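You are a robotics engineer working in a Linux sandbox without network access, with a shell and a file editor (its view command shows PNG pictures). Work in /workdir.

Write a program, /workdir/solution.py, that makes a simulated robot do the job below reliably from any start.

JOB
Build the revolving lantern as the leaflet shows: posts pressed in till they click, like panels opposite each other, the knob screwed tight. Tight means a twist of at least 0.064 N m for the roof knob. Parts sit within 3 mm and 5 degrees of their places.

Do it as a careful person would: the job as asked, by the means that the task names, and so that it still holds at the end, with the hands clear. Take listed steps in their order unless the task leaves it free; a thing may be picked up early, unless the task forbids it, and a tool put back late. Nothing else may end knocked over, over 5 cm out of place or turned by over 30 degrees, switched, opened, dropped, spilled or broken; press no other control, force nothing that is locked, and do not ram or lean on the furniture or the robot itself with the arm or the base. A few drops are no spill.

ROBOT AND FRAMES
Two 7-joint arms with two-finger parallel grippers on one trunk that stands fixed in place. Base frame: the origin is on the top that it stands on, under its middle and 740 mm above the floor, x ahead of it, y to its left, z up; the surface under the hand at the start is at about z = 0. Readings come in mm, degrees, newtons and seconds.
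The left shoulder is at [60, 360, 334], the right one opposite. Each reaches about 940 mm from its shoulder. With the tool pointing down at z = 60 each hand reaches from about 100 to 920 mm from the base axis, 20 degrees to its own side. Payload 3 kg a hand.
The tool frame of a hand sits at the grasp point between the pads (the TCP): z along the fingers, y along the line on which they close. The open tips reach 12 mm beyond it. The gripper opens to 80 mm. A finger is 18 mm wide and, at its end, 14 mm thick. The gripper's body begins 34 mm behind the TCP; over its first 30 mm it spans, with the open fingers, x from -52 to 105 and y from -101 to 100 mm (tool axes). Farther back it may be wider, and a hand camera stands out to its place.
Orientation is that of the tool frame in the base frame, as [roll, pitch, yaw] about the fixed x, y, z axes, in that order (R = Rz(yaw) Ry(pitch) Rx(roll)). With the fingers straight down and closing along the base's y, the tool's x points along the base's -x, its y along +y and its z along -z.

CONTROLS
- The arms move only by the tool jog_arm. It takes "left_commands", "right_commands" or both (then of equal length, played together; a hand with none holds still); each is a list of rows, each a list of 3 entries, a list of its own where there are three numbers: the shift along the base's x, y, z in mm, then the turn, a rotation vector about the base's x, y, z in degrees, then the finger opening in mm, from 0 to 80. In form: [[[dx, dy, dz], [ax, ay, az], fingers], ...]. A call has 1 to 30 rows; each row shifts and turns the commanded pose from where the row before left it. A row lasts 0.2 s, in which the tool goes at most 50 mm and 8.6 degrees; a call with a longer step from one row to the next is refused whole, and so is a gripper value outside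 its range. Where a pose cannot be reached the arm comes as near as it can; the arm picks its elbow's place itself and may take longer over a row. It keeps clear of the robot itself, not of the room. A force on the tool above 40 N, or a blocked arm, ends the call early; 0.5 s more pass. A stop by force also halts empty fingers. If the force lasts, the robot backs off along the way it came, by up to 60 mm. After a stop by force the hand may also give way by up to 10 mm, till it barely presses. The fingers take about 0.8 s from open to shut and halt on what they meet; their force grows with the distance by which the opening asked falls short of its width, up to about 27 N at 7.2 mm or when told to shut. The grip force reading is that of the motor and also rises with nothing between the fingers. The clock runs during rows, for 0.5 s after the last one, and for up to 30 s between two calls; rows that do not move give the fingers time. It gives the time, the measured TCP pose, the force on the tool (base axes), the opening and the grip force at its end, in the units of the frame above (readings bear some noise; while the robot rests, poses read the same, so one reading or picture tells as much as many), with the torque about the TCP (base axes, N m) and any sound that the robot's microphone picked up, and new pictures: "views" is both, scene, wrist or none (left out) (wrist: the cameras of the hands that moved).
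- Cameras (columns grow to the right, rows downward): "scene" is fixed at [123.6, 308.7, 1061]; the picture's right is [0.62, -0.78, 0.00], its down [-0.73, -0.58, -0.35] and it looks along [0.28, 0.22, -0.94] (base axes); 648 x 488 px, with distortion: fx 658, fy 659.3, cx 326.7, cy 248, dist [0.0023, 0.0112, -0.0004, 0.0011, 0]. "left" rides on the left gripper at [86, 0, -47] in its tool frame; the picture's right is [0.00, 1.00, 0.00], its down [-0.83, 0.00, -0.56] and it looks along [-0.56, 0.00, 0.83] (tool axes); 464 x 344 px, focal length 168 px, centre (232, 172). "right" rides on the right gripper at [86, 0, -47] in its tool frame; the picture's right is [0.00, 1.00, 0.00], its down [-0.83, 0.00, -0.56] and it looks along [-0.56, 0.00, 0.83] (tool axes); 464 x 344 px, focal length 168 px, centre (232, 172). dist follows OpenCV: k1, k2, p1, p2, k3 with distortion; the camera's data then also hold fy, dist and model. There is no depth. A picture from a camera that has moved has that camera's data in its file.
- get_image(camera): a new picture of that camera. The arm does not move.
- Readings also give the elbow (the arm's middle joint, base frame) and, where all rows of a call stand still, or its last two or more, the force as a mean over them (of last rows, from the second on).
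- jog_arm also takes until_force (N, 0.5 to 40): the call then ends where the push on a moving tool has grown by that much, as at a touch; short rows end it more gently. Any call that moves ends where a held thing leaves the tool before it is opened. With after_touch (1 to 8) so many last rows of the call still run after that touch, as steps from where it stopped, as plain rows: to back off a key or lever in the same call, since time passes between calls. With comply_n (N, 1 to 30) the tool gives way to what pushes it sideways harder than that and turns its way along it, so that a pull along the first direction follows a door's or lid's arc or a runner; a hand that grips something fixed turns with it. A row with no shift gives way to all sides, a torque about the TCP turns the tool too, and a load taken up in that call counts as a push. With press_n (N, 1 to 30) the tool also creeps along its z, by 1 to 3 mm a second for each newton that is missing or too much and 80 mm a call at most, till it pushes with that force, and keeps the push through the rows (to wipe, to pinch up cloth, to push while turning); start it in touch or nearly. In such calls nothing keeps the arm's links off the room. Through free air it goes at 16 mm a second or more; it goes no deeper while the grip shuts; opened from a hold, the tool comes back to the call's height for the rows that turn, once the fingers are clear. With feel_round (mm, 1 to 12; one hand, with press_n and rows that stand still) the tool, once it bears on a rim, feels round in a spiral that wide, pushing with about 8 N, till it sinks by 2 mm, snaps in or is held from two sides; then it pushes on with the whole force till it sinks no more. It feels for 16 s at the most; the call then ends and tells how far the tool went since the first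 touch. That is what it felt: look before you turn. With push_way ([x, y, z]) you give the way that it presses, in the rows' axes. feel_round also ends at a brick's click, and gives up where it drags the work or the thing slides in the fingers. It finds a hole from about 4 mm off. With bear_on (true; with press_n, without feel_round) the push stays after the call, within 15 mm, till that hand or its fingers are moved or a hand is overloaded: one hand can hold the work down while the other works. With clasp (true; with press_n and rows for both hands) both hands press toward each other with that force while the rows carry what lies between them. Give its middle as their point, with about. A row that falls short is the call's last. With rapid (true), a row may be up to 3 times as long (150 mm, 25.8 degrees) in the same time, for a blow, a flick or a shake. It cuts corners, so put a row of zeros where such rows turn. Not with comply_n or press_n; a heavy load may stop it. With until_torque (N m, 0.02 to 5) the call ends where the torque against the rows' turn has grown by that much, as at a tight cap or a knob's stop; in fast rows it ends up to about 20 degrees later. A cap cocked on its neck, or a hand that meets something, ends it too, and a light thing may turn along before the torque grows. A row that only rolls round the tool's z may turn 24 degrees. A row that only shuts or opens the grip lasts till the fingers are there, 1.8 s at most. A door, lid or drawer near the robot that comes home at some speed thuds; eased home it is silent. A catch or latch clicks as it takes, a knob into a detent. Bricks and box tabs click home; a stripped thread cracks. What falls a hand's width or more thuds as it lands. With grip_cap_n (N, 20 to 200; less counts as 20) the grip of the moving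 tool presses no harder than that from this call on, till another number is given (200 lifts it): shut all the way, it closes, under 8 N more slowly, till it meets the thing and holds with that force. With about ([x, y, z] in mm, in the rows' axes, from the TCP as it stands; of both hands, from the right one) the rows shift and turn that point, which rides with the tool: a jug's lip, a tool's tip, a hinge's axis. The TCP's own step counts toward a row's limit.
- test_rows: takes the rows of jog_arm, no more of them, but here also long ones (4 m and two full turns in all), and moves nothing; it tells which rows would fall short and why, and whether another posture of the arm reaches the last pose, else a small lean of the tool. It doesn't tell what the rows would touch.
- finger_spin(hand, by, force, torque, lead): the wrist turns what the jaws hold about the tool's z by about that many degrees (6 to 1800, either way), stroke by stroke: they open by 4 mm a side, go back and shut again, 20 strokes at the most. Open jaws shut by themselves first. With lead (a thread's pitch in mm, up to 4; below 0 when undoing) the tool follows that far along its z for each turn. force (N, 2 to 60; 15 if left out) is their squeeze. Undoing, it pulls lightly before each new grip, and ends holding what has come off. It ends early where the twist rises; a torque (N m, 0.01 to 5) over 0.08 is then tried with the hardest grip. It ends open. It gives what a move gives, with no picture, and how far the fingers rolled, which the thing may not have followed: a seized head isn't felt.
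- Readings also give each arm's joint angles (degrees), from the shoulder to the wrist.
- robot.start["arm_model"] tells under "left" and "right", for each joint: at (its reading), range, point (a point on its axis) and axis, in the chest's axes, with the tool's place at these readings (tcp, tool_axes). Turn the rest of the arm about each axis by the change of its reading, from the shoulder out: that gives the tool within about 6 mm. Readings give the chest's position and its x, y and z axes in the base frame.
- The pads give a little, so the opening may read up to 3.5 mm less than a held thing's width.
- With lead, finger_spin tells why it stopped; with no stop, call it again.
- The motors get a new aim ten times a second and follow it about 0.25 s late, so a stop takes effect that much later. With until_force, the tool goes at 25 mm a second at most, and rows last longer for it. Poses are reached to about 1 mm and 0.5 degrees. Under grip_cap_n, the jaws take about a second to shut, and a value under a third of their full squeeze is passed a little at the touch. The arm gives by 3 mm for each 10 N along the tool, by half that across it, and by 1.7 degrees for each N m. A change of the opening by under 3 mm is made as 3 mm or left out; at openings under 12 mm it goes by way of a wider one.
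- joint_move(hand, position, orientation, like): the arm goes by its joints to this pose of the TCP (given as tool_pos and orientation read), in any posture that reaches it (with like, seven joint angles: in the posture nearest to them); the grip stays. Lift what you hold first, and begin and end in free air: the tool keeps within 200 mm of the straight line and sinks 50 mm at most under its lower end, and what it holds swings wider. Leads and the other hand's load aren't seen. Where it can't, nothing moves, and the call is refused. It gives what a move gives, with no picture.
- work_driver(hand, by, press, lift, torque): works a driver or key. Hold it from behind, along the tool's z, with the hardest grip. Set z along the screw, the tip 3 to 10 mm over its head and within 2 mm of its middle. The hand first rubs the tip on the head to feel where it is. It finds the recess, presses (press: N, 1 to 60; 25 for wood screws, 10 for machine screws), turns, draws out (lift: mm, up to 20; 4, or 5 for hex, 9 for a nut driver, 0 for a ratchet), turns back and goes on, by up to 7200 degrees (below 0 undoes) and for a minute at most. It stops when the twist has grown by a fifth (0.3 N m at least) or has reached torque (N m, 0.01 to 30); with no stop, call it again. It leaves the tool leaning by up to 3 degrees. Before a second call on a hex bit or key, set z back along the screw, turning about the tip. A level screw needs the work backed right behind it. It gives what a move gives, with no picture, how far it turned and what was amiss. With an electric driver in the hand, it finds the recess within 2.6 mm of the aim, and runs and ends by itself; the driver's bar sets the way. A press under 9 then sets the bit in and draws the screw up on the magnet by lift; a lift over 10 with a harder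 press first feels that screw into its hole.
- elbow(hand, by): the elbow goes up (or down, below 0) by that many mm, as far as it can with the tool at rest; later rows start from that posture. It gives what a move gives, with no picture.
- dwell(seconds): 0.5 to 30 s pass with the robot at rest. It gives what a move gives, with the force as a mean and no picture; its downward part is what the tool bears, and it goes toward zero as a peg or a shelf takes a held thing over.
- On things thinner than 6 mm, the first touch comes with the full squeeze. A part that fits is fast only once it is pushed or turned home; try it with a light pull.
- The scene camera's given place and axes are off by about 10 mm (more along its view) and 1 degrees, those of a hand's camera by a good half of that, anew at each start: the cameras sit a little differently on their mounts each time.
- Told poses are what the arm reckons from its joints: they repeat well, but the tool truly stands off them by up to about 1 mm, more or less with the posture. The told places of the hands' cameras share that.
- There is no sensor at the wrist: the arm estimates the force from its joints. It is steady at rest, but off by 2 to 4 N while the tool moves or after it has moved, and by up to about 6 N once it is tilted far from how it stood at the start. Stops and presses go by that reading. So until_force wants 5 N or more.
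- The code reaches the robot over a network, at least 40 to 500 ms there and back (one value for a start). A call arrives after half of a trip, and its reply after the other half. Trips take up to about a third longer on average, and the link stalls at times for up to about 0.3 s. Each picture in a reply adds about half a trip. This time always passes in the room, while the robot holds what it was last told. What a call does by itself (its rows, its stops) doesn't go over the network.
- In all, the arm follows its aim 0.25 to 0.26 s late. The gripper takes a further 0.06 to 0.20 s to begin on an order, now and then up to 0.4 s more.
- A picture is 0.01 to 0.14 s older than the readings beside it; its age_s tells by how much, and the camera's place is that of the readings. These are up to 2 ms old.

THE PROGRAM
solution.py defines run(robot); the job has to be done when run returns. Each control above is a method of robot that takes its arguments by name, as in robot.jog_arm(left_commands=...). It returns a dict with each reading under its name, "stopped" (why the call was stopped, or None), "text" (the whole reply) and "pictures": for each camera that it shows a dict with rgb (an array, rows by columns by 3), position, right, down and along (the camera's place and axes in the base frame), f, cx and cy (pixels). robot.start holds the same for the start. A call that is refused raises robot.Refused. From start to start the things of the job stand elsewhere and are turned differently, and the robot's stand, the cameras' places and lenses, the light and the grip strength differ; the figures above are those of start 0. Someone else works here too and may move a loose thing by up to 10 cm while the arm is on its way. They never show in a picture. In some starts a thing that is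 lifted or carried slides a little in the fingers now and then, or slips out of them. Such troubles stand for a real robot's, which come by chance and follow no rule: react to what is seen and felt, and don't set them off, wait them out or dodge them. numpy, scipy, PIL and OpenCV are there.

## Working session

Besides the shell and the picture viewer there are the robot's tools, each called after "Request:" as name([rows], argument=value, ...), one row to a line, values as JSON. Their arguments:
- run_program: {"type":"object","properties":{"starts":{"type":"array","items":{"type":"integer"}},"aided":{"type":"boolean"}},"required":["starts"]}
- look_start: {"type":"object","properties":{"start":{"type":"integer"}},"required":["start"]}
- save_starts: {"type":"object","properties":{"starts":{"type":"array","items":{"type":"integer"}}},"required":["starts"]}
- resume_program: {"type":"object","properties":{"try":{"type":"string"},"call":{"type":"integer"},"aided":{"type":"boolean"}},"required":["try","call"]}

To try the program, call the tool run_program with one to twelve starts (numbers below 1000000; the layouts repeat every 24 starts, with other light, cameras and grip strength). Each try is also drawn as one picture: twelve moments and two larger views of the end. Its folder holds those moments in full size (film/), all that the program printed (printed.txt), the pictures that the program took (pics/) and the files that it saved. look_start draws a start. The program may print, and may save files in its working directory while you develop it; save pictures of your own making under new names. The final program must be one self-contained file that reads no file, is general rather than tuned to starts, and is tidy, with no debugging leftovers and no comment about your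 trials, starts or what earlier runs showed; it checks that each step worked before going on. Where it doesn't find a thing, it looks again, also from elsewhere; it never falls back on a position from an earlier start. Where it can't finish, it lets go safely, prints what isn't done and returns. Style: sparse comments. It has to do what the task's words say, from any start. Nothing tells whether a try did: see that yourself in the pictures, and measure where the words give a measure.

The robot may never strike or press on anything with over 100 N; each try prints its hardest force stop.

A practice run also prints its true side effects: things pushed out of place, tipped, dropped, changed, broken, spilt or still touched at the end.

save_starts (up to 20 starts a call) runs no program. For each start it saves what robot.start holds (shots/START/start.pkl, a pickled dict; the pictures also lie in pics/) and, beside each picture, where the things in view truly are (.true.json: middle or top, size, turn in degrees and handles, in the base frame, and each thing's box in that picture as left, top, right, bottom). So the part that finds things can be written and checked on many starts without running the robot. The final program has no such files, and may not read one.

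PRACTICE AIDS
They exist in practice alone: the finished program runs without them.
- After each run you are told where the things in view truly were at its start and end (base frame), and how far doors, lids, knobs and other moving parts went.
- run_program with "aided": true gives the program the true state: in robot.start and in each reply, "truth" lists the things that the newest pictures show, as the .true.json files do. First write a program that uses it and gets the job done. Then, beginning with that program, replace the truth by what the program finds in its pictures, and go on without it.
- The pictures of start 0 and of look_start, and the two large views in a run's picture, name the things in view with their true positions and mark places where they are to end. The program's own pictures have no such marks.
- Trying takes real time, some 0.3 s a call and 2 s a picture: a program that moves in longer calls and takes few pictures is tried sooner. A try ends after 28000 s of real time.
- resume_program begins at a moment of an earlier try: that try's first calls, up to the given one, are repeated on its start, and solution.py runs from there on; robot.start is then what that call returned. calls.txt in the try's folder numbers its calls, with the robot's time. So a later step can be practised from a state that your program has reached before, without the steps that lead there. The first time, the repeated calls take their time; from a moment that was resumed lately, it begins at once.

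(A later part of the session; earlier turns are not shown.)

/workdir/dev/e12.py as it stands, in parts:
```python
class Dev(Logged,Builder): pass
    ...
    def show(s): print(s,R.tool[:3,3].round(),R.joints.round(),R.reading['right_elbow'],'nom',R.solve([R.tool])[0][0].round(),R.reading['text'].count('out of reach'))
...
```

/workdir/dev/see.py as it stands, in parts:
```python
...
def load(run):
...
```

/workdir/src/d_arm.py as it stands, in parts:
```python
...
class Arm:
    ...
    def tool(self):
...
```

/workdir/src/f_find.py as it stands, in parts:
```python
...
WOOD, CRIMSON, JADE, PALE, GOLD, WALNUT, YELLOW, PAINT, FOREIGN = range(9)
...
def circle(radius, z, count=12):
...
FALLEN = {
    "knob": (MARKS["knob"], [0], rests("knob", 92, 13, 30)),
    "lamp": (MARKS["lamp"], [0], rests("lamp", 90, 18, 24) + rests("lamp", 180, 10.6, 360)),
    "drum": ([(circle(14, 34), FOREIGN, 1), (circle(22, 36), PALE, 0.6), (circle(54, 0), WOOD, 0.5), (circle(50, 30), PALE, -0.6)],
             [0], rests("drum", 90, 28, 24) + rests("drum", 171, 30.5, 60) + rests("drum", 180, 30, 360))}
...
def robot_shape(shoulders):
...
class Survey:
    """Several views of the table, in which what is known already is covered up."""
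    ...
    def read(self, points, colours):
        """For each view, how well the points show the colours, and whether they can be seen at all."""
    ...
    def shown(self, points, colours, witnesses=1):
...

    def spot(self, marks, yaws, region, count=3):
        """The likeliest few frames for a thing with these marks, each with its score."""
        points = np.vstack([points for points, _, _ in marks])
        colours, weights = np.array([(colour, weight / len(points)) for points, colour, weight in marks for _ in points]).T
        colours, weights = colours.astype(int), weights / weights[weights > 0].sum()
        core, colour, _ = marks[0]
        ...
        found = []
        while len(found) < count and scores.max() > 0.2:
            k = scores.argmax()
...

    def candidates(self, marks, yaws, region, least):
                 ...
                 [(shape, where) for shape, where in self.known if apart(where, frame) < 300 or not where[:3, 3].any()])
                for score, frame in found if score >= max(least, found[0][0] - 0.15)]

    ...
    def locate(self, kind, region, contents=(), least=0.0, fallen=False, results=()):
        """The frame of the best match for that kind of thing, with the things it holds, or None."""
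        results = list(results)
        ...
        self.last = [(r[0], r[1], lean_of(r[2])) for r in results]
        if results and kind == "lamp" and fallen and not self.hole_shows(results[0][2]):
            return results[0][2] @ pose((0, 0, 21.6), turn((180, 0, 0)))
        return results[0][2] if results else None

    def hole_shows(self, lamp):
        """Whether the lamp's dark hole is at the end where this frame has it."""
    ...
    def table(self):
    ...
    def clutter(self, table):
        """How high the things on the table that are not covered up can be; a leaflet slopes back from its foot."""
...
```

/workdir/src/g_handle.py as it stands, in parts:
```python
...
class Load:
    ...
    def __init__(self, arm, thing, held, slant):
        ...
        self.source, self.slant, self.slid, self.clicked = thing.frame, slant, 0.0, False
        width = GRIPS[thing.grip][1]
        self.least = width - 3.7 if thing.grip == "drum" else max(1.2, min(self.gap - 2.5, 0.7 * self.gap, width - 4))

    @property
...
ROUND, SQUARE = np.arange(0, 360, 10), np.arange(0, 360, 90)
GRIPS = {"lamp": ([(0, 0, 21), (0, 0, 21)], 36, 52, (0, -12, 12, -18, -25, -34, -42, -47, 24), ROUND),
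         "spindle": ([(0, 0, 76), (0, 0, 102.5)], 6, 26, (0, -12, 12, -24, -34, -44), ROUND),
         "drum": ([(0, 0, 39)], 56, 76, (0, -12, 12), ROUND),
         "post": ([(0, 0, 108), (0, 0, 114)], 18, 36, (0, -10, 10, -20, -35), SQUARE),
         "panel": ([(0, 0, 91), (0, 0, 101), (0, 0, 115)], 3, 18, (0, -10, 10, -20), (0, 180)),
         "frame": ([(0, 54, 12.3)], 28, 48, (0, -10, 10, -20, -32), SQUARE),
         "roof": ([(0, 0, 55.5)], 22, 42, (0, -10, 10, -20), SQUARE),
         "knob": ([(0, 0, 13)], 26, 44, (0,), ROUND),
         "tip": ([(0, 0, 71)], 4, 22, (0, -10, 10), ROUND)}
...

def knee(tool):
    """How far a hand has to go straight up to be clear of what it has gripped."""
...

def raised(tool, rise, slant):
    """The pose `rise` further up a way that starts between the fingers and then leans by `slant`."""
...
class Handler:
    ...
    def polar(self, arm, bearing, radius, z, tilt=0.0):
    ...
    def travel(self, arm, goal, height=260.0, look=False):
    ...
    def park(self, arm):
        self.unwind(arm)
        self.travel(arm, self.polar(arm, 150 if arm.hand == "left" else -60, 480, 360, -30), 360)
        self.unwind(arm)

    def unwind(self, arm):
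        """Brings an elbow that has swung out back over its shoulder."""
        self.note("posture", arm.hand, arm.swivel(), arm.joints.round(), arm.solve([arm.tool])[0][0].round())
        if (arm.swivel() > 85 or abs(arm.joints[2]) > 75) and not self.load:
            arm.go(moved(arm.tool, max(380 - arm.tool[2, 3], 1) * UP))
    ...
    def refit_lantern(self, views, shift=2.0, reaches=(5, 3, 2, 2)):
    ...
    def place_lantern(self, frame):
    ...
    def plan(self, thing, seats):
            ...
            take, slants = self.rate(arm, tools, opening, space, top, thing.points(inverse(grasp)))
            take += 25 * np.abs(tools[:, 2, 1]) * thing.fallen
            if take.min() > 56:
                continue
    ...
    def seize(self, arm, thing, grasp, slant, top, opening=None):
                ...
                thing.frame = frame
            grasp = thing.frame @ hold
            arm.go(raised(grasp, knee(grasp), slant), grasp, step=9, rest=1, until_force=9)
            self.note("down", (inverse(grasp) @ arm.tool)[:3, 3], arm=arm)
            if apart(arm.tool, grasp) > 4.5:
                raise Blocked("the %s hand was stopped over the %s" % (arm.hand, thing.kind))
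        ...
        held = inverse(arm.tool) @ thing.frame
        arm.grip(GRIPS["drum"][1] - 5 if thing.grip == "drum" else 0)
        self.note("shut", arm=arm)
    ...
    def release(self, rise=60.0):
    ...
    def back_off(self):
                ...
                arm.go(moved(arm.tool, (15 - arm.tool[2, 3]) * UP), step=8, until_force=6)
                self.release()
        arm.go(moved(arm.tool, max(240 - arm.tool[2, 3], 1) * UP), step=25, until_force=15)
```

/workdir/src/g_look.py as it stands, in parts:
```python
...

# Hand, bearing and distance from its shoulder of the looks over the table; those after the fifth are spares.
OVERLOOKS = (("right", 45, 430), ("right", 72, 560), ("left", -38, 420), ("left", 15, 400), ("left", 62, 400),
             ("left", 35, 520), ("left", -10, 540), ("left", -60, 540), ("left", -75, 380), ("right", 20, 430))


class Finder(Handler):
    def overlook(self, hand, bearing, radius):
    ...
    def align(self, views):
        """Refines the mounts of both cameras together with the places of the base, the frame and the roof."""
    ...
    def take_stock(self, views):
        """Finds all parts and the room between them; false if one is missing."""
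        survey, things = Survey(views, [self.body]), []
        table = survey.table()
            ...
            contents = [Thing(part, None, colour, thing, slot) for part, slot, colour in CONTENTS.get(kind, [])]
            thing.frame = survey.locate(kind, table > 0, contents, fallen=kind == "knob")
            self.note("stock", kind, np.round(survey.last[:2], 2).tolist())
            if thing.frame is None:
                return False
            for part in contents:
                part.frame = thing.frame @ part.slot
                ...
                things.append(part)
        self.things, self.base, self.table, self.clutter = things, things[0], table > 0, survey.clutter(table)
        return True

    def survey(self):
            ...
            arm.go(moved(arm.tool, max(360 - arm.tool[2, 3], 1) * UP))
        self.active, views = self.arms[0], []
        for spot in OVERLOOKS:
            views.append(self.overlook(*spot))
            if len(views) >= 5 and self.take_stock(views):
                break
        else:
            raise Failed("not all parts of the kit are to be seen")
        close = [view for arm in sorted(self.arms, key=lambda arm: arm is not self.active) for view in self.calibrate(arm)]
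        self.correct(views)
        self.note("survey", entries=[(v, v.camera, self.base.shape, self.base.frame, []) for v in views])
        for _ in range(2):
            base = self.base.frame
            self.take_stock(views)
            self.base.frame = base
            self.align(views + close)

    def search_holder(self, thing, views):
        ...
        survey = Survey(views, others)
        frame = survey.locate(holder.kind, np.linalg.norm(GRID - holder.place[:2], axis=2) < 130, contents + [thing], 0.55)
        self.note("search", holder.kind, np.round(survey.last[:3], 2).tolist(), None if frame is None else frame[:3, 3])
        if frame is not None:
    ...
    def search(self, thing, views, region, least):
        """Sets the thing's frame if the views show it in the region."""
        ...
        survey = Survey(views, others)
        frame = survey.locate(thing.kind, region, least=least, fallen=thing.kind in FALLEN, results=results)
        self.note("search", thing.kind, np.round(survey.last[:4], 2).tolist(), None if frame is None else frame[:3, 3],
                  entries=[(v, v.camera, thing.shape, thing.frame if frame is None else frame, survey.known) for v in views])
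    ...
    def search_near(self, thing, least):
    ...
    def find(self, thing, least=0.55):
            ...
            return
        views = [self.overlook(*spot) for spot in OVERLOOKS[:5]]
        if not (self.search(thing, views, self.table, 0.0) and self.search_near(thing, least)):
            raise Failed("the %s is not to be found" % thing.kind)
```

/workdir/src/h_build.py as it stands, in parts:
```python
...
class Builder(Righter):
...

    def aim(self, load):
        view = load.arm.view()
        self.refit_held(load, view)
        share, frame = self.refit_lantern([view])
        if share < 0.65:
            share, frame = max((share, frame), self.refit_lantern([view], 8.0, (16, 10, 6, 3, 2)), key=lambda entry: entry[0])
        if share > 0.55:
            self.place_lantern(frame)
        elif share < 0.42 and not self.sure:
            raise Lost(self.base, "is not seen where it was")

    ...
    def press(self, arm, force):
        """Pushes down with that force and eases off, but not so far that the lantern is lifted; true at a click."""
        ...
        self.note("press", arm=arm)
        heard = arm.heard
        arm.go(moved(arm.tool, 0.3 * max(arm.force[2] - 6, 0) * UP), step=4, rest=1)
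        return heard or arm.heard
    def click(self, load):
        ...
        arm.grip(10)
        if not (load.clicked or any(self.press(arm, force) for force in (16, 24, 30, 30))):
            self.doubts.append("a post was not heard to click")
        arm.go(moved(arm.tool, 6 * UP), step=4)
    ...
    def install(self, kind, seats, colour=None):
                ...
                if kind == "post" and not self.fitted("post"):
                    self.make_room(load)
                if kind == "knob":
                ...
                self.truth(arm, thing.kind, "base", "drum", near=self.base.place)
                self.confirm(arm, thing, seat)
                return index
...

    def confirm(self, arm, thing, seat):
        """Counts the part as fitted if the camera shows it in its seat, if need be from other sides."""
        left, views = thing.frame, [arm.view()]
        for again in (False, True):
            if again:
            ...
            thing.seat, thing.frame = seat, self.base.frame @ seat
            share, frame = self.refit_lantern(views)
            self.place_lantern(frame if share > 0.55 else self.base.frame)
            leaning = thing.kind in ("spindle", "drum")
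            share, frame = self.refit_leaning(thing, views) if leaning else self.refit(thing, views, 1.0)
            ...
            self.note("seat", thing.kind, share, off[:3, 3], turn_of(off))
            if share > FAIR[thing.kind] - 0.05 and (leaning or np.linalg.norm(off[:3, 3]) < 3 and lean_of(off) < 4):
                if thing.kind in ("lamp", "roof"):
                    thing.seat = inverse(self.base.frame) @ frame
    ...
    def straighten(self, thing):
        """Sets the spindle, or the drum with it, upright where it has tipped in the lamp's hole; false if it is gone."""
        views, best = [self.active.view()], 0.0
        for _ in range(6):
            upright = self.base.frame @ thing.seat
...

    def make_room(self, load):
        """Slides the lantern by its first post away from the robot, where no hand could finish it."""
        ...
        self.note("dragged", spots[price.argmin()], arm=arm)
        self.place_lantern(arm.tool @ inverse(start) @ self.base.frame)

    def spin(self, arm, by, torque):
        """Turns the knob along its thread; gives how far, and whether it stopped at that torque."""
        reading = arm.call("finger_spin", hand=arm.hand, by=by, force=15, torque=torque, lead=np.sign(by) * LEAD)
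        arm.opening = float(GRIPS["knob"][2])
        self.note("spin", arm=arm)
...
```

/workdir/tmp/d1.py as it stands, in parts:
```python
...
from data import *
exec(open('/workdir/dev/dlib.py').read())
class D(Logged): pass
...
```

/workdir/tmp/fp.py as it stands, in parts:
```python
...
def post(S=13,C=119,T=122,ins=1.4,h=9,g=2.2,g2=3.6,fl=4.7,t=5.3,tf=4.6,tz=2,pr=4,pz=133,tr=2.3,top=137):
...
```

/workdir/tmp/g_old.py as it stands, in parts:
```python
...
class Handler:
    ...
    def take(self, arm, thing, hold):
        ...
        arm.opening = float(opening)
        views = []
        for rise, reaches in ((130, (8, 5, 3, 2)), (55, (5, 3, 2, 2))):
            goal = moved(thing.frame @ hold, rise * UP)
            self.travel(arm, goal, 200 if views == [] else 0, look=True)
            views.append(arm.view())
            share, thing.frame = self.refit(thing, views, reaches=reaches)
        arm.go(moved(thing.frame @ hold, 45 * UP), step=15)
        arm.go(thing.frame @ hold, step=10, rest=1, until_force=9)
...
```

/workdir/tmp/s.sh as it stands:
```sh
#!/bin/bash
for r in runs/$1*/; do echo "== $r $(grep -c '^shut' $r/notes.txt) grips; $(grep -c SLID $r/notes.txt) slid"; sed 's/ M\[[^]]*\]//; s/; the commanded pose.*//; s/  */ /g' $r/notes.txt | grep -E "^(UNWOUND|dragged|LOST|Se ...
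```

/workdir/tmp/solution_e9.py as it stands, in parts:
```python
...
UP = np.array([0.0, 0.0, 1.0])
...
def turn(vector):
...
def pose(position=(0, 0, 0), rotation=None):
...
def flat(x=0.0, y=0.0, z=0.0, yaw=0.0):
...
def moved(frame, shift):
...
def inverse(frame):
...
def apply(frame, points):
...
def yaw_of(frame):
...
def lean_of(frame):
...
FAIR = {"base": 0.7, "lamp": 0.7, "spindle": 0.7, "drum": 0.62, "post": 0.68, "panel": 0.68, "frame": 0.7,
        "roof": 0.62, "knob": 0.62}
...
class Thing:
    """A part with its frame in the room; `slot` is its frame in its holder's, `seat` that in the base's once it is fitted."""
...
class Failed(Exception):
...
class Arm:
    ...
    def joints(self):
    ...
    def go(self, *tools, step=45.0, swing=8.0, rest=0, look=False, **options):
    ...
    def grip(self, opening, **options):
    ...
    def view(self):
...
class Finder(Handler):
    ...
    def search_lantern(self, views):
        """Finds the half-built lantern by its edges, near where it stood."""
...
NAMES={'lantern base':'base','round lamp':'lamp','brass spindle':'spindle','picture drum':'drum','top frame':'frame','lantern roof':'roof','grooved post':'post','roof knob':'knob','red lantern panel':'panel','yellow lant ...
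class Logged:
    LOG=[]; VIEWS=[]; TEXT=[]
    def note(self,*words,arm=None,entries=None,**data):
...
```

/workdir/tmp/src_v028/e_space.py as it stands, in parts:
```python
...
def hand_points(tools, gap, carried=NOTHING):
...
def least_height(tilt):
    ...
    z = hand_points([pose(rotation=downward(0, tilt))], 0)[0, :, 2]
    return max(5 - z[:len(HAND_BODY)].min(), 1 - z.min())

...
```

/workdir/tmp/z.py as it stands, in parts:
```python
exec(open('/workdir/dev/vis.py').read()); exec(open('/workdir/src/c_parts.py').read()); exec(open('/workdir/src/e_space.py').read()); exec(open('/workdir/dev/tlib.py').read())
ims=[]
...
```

View /workdir/tmp/b.png

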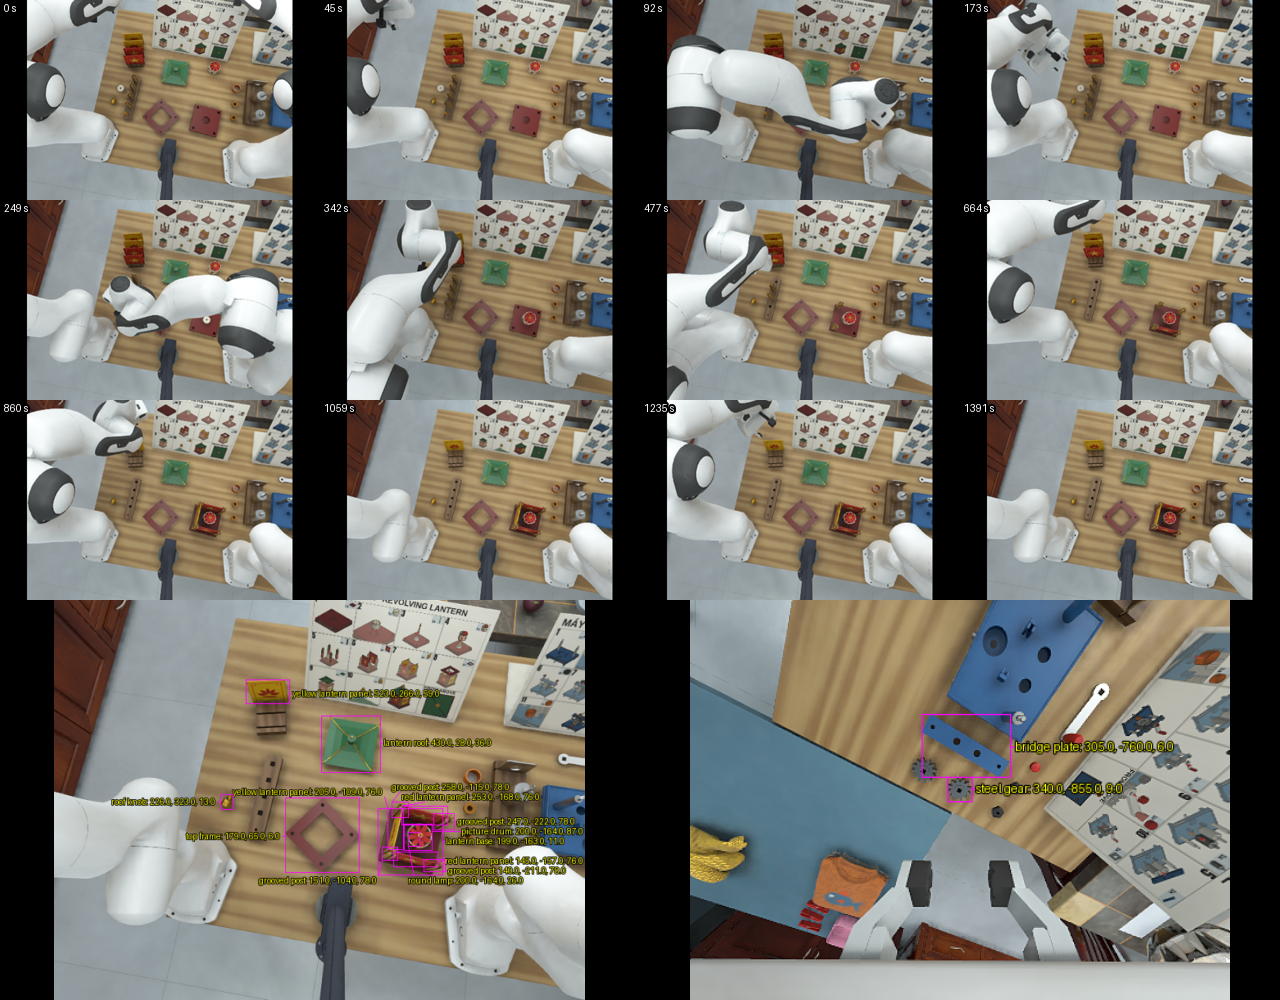

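```bash
cd /workdir; for k in base frame roof rack stand drum lamp knob; do echo -n "$k: "; for f in runs/0{32,37,40,44}_*/notes.txt; do grep "^stock $k" $f | tail -1 | sed 's/.*\[\[//; s/\].*//' | cut -d, -f2; done | sort -n | head -8 | tr -d '\n'; echo; done
python3 - <<'E'
import re
def sub(f,a,b,n=1):
    s=open(f).read(); assert s.count(a)>=1,(f,a); assert n!=1 or s.count(a)==1,(f,a,s.count(a)); open(f,'w').write(s.replace(a,b))
F='src/f_find.py'
sub(F,"def spot(self, marks, yaws, region, count=3):","def spot(self, marks, yaws, region):")
sub(F,"while len(found) < count and scores.max() > 0.2:","while len(found) < 4 and scores.max() > 0.2:")
sub(F,"max(least, found[0][0] - 0.15)]","max(least, found[0][0] - 0.22)]")
sub(F,'''        if results and kind == "lamp" and fallen and not self.hole_shows(results[0][2]):
            return results[0][2] @ pose((0, 0, 21.6), turn((180, 0, 0)))
        return results[0][2] if results else None
''','''        if not results:
            return 0.0, None
        _, share, frame = results[0]
        if kind == "lamp" and fallen and not self.hole_shows(frame):
            frame = frame @ pose((0, 0, 21.6), turn((180, 0, 0)))
        if kind == "drum" and 60 < lean_of(frame) < 120:
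            frame = max(frame, frame @ pose((0, 0, 50), turn((180, 0, 0))),
                        key=lambda end: self.shown(apply(end, circle(15, 53, 24)), CRIMSON).mean())
        return share, frame
''')
sub(F,'"""The frame of the best match for that kind of thing, with the things it holds, or None."""','"""The share of edges met by the best match for that kind of thing, with the things it holds, and its frame or None."""')
L='src/g_look.py'
sub(L,'''"""Finds all parts and the room between them; false if one is missing."""
        survey, things = Survey(views, [self.body]), []''','''"""Finds all parts and the room between them; gives the poorest match, which is 0 if a part is missing."""
        survey, things, poorest = Survey(views, [self.body]), [], 1.0''')
sub(L,'''thing.frame = survey.locate(kind, table > 0, contents, fallen=kind == "knob")''','''share, thing.frame = survey.locate(kind, table > 0, contents, fallen=kind == "knob")
            poorest = min(poorest, share)''')
sub(L,'''            if thing.frame is None:
                return False
            for part in contents:''','''            if thing.frame is None:
                return 0.0
            for part in contents:''')
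sub(L,'''survey.clutter(table)
        return True
''','''survey.clutter(table)
        return poorest
''')
sub(L,'''        self.active, views = self.arms[0], []
        for spot in OVERLOOKS:
            views.append(self.overlook(*spot))
            if len(views) >= 5 and self.take_stock(views):
                break
        else:
            raise Failed("not all parts of the kit are to be seen")
''','''        self.active, spares = self.arms[0], list(SPARE_LOOKS)
        views = [self.overlook(*spot) for spot in OVERLOOKS]
        while not self.take_stock(views):
            if not spares:
                raise Failed("not all parts of the kit are to be seen")
            views.append(self.overlook(*spares.pop(0)))
''')
sub(L,'''        for _ in range(2):
            base = self.base.frame
            self.take_stock(views)
            self.base.frame = base
            self.align(views + close)
''','''        for again in itertools.count():
            base = self.base.frame
            poorest = self.take_stock(views)
            self.base.frame = base
            self.align(views + close)
            if again and (poorest > 0.48 or not spares):
                break
            if again:
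                views.append(self.overlook(*spares.pop(0)))
''')
sub(L,'''# Hand, bearing and distance from its shoulder of the looks over the table; those after the fifth are spares.
OVERLOOKS = (("right", 45, 430), ("right", 72, 560), ("left", -38, 420), ("left", 15, 400), ("left", 62, 400),
             ("left", 35, 520), ("left", -10, 540), ("left", -60, 540), ("left", -75, 380), ("right", 20, 430))
''','''# Hand, bearing and distance from its shoulder of the looks over the table.
OVERLOOKS = (("right", 45, 430), ("right", 72, 560), ("left", -38, 420), ("left", 15, 400), ("left", 62, 400))
SPARE_LOOKS = (("left", 35, 520), ("left", -10, 540), ("left", -60, 540), ("left", -75, 380), ("right", 20, 430))
''')
sub(L,"contents + [thing], 0.55)\n","contents + [thing], 0.55)[1]\n")
sub(L,"fallen=thing.kind in FALLEN, results=results)\n","fallen=thing.kind in FALLEN, results=results)[1]\n")
sub(L,'''        views = [self.overlook(*spot) for spot in OVERLOOKS[:5]]
        if not (self.search(thing, views, self.table, 0.0) and self.search_near(thing, least)):
            raise Failed("the %s is not to be found" % thing.kind)
''','''        views = []
        for spots in (OVERLOOKS, SPARE_LOOKS):
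            views += [self.overlook(*spot) for spot in spots]
            if self.search(thing, views, self.table, 0.0) and self.search_near(thing, least):
                return
        raise Failed("the %s is not to be found" % thing.kind)
''')
H='src/g_handle.py'
sub(H,'''        width = GRIPS[thing.grip][1]
        self.least = width - 3.7 if thing.grip == "drum" else max(1.2, min(self.gap - 2.5, 0.7 * self.gap, width - 4))
''','''        width = GRIPS[thing.grip][1]
        self.least = arm.opening + 1.3 if thing.grip == "drum" else max(1.2, min(self.gap - 2.5, 0.7 * self.gap, width - 4))
''')
sub(H,'"knob": ([(0, 0, 13)], 26, 44, (0,), ROUND),','"knob": ([(0, 0, 14.5)], 26, 44, (0,), ROUND),')
sub(H,'''def knee(tool):''','''def shut_to(thing, held):
    """The opening to ask for. The drum's wall is only eased in, and the spindle's tip is fenced, not squeezed."""
    if thing.grip == "drum":
        return 44 if abs(held[1, 2]) > 0.5 else 51
    return 5.5 if thing.grip == "tip" else 0


def knee(tool):''')
sub(H,'''arm.grip(GRIPS["drum"][1] - 5 if thing.grip == "drum" else 0)''','''arm.grip(shut_to(thing, held))''')
sub(H,'''            take += 25 * np.abs(tools[:, 2, 1]) * thing.fallen
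''','''            roll = np.abs(tools[:, 2, 1])
            take += 30 * (1 - roll / roll.max()) if thing.grip == "tip" else 25 * roll * thing.fallen
''')
sub(H,'''            grasp = thing.frame @ hold
            arm.go(raised(grasp, knee(grasp), slant), grasp, step=9, rest=1, until_force=9)
''','''            grasp = thing.frame @ hold
            grasp = moved(grasp, max(2.2 - hand_points([grasp], arm.opening)[0, :, 2].min(), 0) * UP)
            arm.go(raised(grasp, knee(grasp), slant), grasp, step=9, rest=1, until_force=9)
''')
sub(H,'''        self.travel(arm, self.polar(arm, 150 if arm.hand == "left" else -60, 480, 360, -30), 360)
        self.unwind(arm)

    def unwind(self, arm):''','''        self.travel(arm, self.polar(arm, 150 if arm.hand == "left" else -100, 480, 360, -30), 360)
        self.unwind(arm, 75 if arm.hand == "left" else 20)

    def unwind(self, arm, twist=75):''')
sub(H,"abs(arm.joints[2]) > 75)","abs(arm.joints[2]) > twist)")
sub('src/e_space.py',"1 - z.min())","2 - z.min())")
B='src/h_build.py'
sub(B,'''        views, best = [self.active.view()], 0.0
''','''        views, best = [self.active.view()], 0.0
''')
sub(B,'''                    self.release()
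                    views = [arm.view()]
''','''                    self.release()
                    views, best = [arm.view()], 0.0
''')
E
grep -n "locate(" src/*.py dev/*.py tmp/*.py | grep -v "^src/f_find" | cut -c1-160
cat > tmp/t16.py <<'E'
exec(open('/workdir/dev/see.py').read().split("if __name__")[0])
import time
class H(Builder):
    def __init__(s): s.load=None; s.body=(robot_shape([np.array([60,360,334.]),np.array([60,-360,334.])]),np.eye(4))
for run,n in (('044_start14',44),('044_start8',48)):
    E=load(run)[n]; h=H(); base=Thing('base',E[0][3]); post=Thing('post',E[1][3]); post.seat=inverse(base.frame)@post.frame
    drum=Thing('drum',base.frame@flat(z=58)); drum.seat=flat(z=58)
    h.things=[base,post,drum]; h.base=base; v=E[0][0]; v.camera=E[0][1]; home=base.frame
    for yaw in range(-15,16,3):
        h.place_lantern(post_pivot:=flat(*apply(home,post.seat[:3,3])[:2])@flat(yaw=yaw)@inverse(flat(*apply(home,post.seat[:3,3])[:2]))@home)
        s,f=h.refit_lantern([v]); print(run,yaw,round(s,2),f[:2,3],round(yaw_of(f),1))
    h.place_lantern(home); s,f=h.refit_lantern([v],8.0,(16,10,6,3,2)); print('wide',s,f[:2,3])
E
python3 tmp/t16.py
```

```text
base:  0.28 0.5 0.64 0.86 0.88 0.89 0.89 0.9
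frame:  0.54 0.74 0.84 0.89 0.89 0.89 0.9 0.9
roof:  0.33 0.4 0.67 0.73 0.86 0.87 0.87 0.88
rack:  0.39 0.47 0.54 0.64 0.69 0.7 0.71 0.71
stand:  0.43 0.53 0.56 0.6 0.61 0.63 0.64 0.64
drum:  0.35 0.44 0.62 0.66 0.66 0.67 0.68 0.68
lamp:  0.24 0.28 0.34 0.43 0.52 0.62 0.63 0.66
knob:  0.51 0.54 0.57 0.66 0.67 0.69 0.71 0.78
src/g_look.py:91:            share, thing.frame = survey.locate(kind, table > 0, contents, fallen=kind == "knob")
src/g_look.py:141:        frame = survey.locate(holder.kind, np.linalg.norm(GRID - holder.place[:2], axis=2) < 130, contents + [thing], 0.55)[1]
src/g_look.py:177:        frame = survey.locate(thing.kind, region, least=least, fallen=thing.kind in FALLEN, results=results)[1]
tmp/d1.py:19:        f=S.locate(k,table>0,C)
tmp/final.py:1069:    def locate(self, kind, region, contents=(), least=0.0, fallen=False, results=()):
tmp/final.py:1631:            thing.frame = survey.locate(kind, table > 0, contents, fallen=kind == "knob")
tmp/final.py:1675:        frame = survey.locate(holder.kind, np.linalg.norm(GRID - holder.place[:2], axis=2) < 130, contents + [thing], 0.55)
tmp/final.py:1710:        frame = survey.locate(thing.kind, region, least=least, fallen=thing.kind in FALLEN, results=results)
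tmp/solution_e9.py:1071:    def locate(self, kind, region, contents=(), least=0.0, fallen=False, results=()):
tmp/solution_e9.py:1657:            thing.frame = survey.locate(kind, table > 0, contents, fallen=kind == "knob")
tmp/solution_e9.py:1703:        frame = survey.locate(holder.kind, np.linalg.norm(GRID - holder.place[:2], axis=2) < 130, contents + [thing], 0.55)
tmp/solution_e9.py:1739:        frame = survey.locate(thing.kind, region, least=least, fallen=thing.kind in FALLEN, results=results)
044_start14 -15 0.28 [390.53 196.71] 32.3
044_start14 -12 0.3 [391.44 192.5 ] 35.2
044_start14 -9 0.3 [391.23 192.14] 35.6
044_start14 -6 0.37 [391.08 185.98] 40.5
044_start14 -3 0.85 [386.68 186.38] 44.1
044_start14 0 0.4 [391.73 180.39] 44.4
044_start14 3 0.4 [391.75 180.32] 44.4
044_start14 6 0.35 [392.27 175.  ] 48.7
044_start14 9 0.31 [392.74 172.2 ] 50.8
044_start14 12 0.27 [392.78 168.53] 54.6
044_start14 15 0.28 [393.63 167.62] 54.4
wide 0.8528428093645485 [386.65 186.36]
044_start8 -15 0.4 [411.63 152.46] -4.9
044_start8 -12 0.42 [410.2 151.4] -3.4
044_start8 -9 0.41 [408.46 150.25] -2.0
044_start8 -6 0.45 [407.68 147.86] 1.1
044_start8 -3 0.63 [403.82 143.55] 6.2
044_start8 0 0.64 [403.64 143.5 ] 6.3
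044_start8 3 0.64 [403.39 143.41] 6.3
044_start8 6 0.64 [395.95 138.59] 11.0
044_start8 9 0.47 [399.16 138.64] 11.5
044_start8 12 0.53 [394.33 136.29] 13.4
044_start8 15 0.5 [393.97 135.4 ] 14.3
wide 0.8227848101265823 [399.5  143.01]
```

```bash
cd /workdir; for f in runs/0{32,37,40,44}_*/notes.txt; do echo "$f $(grep '^stock' $f | tail -8 | sed 's/stock \([a-z]*\) ..[0-9.]*, \([0-9.]*\).*/\1 \2/' | awk '$2<0.55{printf "%s %s ",$1,$2}') $(grep OFF $f | tr -d '\n')"; done | awk 'NF>1'
python3 - <<'E'
def sub(f,a,b,n=1):
    s=open(f).read(); assert s.count(a)>=1,(f,a); assert n!=1 or s.count(a)==1,(f,a,s.count(a)); open(f,'w').write(s.replace(a,b))
B='src/h_build.py'
sub(B,'''        share, frame = self.refit_lantern([view])
        if share < 0.65:
            share, frame = max((share, frame), self.refit_lantern([view], 8.0, (16, 10, 6, 3, 2)), key=lambda entry: entry[0])
        if share > 0.55:
            self.place_lantern(frame)
        elif share < 0.42 and not self.sure:
''','''        if self.track_lantern([view]) < 0.42 and not self.sure:
''')
sub(B,'''    def aim(self, load):''','''    def track_lantern(self, views):
        """Corrects the lantern's place if the views show it; gives the share of its edges that they show."""
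        share, frame = self.refit_lantern(views)
        if share < 0.72:
            share, frame = max((share, frame), self.refit_lantern(views, 8.0, (16, 10, 6, 3, 2)), key=lambda entry: entry[0])
        self.place_lantern(frame if share > 0.55 else self.base.frame)
        return share

    def aim(self, load):''')
sub(B,'''            share, frame = self.refit_lantern(views)
            self.place_lantern(frame if share > 0.55 else self.base.frame)
            leaning =''','''            if self.track_lantern(views) < 0.5 and again:
                self.search_lantern(views)
            leaning =''')
sub(B,'''            share, frame = self.refit_lantern(views)
            self.place_lantern(frame if share > 0.55 else self.base.frame)
        self.doubts''','''            self.track_lantern(views)
        self.doubts''')
sub(B,'''    def confirm(self, arm, thing, seat):
        """Counts the part as fitted if the camera shows it in its seat, if need be from other sides."""
        left, views = thing.frame, [arm.view()]
''','''    def confirm(self, load, seat):
        """Counts the part as fitted if the camera shows it in its seat, if need be from other sides."""
        arm, thing = load.arm, load.thing
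        left, views = thing.frame, [arm.view()]
''')
sub(B,'''            if share > FAIR[thing.kind] - 0.05 and (leaning or np.linalg.norm(off[:3, 3]) < 3 and lean_of(off) < 4):
''','''            seen = share > FAIR[thing.kind] - 0.05 and (leaning or np.linalg.norm(off[:3, 3]) < 3 and lean_of(off) < 4)
            if seen or again and thing.kind == "post" and load.clicked:
''')
sub(B,"self.confirm(arm, thing, seat)","self.confirm(load, seat)")
sub(B,'''        if not (load.clicked or any(self.press(arm, force) for force in (16, 24, 30, 30))):
''','''        load.clicked = load.clicked or any(self.press(arm, force) for force in (16, 24, 30, 30))
        if not load.clicked:
''')
sub(B,"self.make_room(load)","self.make_room(load, seat)")
sub(B,"def make_room(self, load):","def make_room(self, load, seat):")
sub(B,'''        self.place_lantern(arm.tool @ inverse(start) @ self.base.frame)
''','''        self.place_lantern(arm.tool @ inverse(start) @ self.base.frame)
        load.clicked |= arm.heard
        arm.grip(32, look=True)
        self.track_lantern([arm.view()])
        load.held = inverse(arm.tool) @ moved(self.base.frame @ seat, 2.8 * UP)
''')
sub(B,'''        heard = arm.heard
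''','''        heard = arm.heard
''')
sub('dev/dlib.py','''class Logged:
''','''_call=Arm.call
def _logged(self,name,**k):
    r=_call(self,name,**k)
    if 'passed its limit' in r['text'] or 'leant' in r['text']:
        open('notes.txt','a').write('HARD %s t%.0f %s %s %s\\n'%(name,r['clock'],self.hand,self.tool[:3,3].round(),[l[:150] for l in r['text'].split('\\n') if 'its limit' in l or 'leant' in l]))
    return r
Arm.call=_logged
class Logged:
''')
E
sed -i 's/(UNWOUND|dragged/(HARD|dragged/' tmp/s.sh; grep -n "def grip" -A3 src/d_arm.py; ./mk e9
```

```text
runs/032_start40/notes.txt base 0.28 frame 0.54 roof 0.4 rack 0.39 stand 0.43 drum 0.35 lamp 0.34 knob 0.51      OFF red lantern panel 12    OFF yellow lantern panel 9    OFF red lantern panel 10    OFF yellow lantern panel 7    OFF round lamp 6    OFF brass spindle 41    OFF grooved post 41    OFF grooved post 4    OFF grooved post 4    OFF grooved post 5    OFF roof knob 11
runs/032_start42/notes.txt lamp 0.52  
runs/032_start44/notes.txt rack 0.47 drum 0.44 lamp 0.24 knob 0.54  
runs/032_start46/notes.txt base 0.5 roof 0.33 rack 0.54 lamp 0.43      OFF yellow lantern panel 5    OFF grooved post 5    OFF grooved post 5
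runs/037_start24/notes.txt      OFF roof knob 8
runs/037_start46/notes.txt stand 0.53  
runs/044_start15/notes.txt lamp 0.28      OFF round lamp 863
151:    def grip(self, opening, **options):
152-        self.opening = float(np.clip(opening, 0, 80))
153-        return self.jog(self.rest_rows(2), **options)
154-
```

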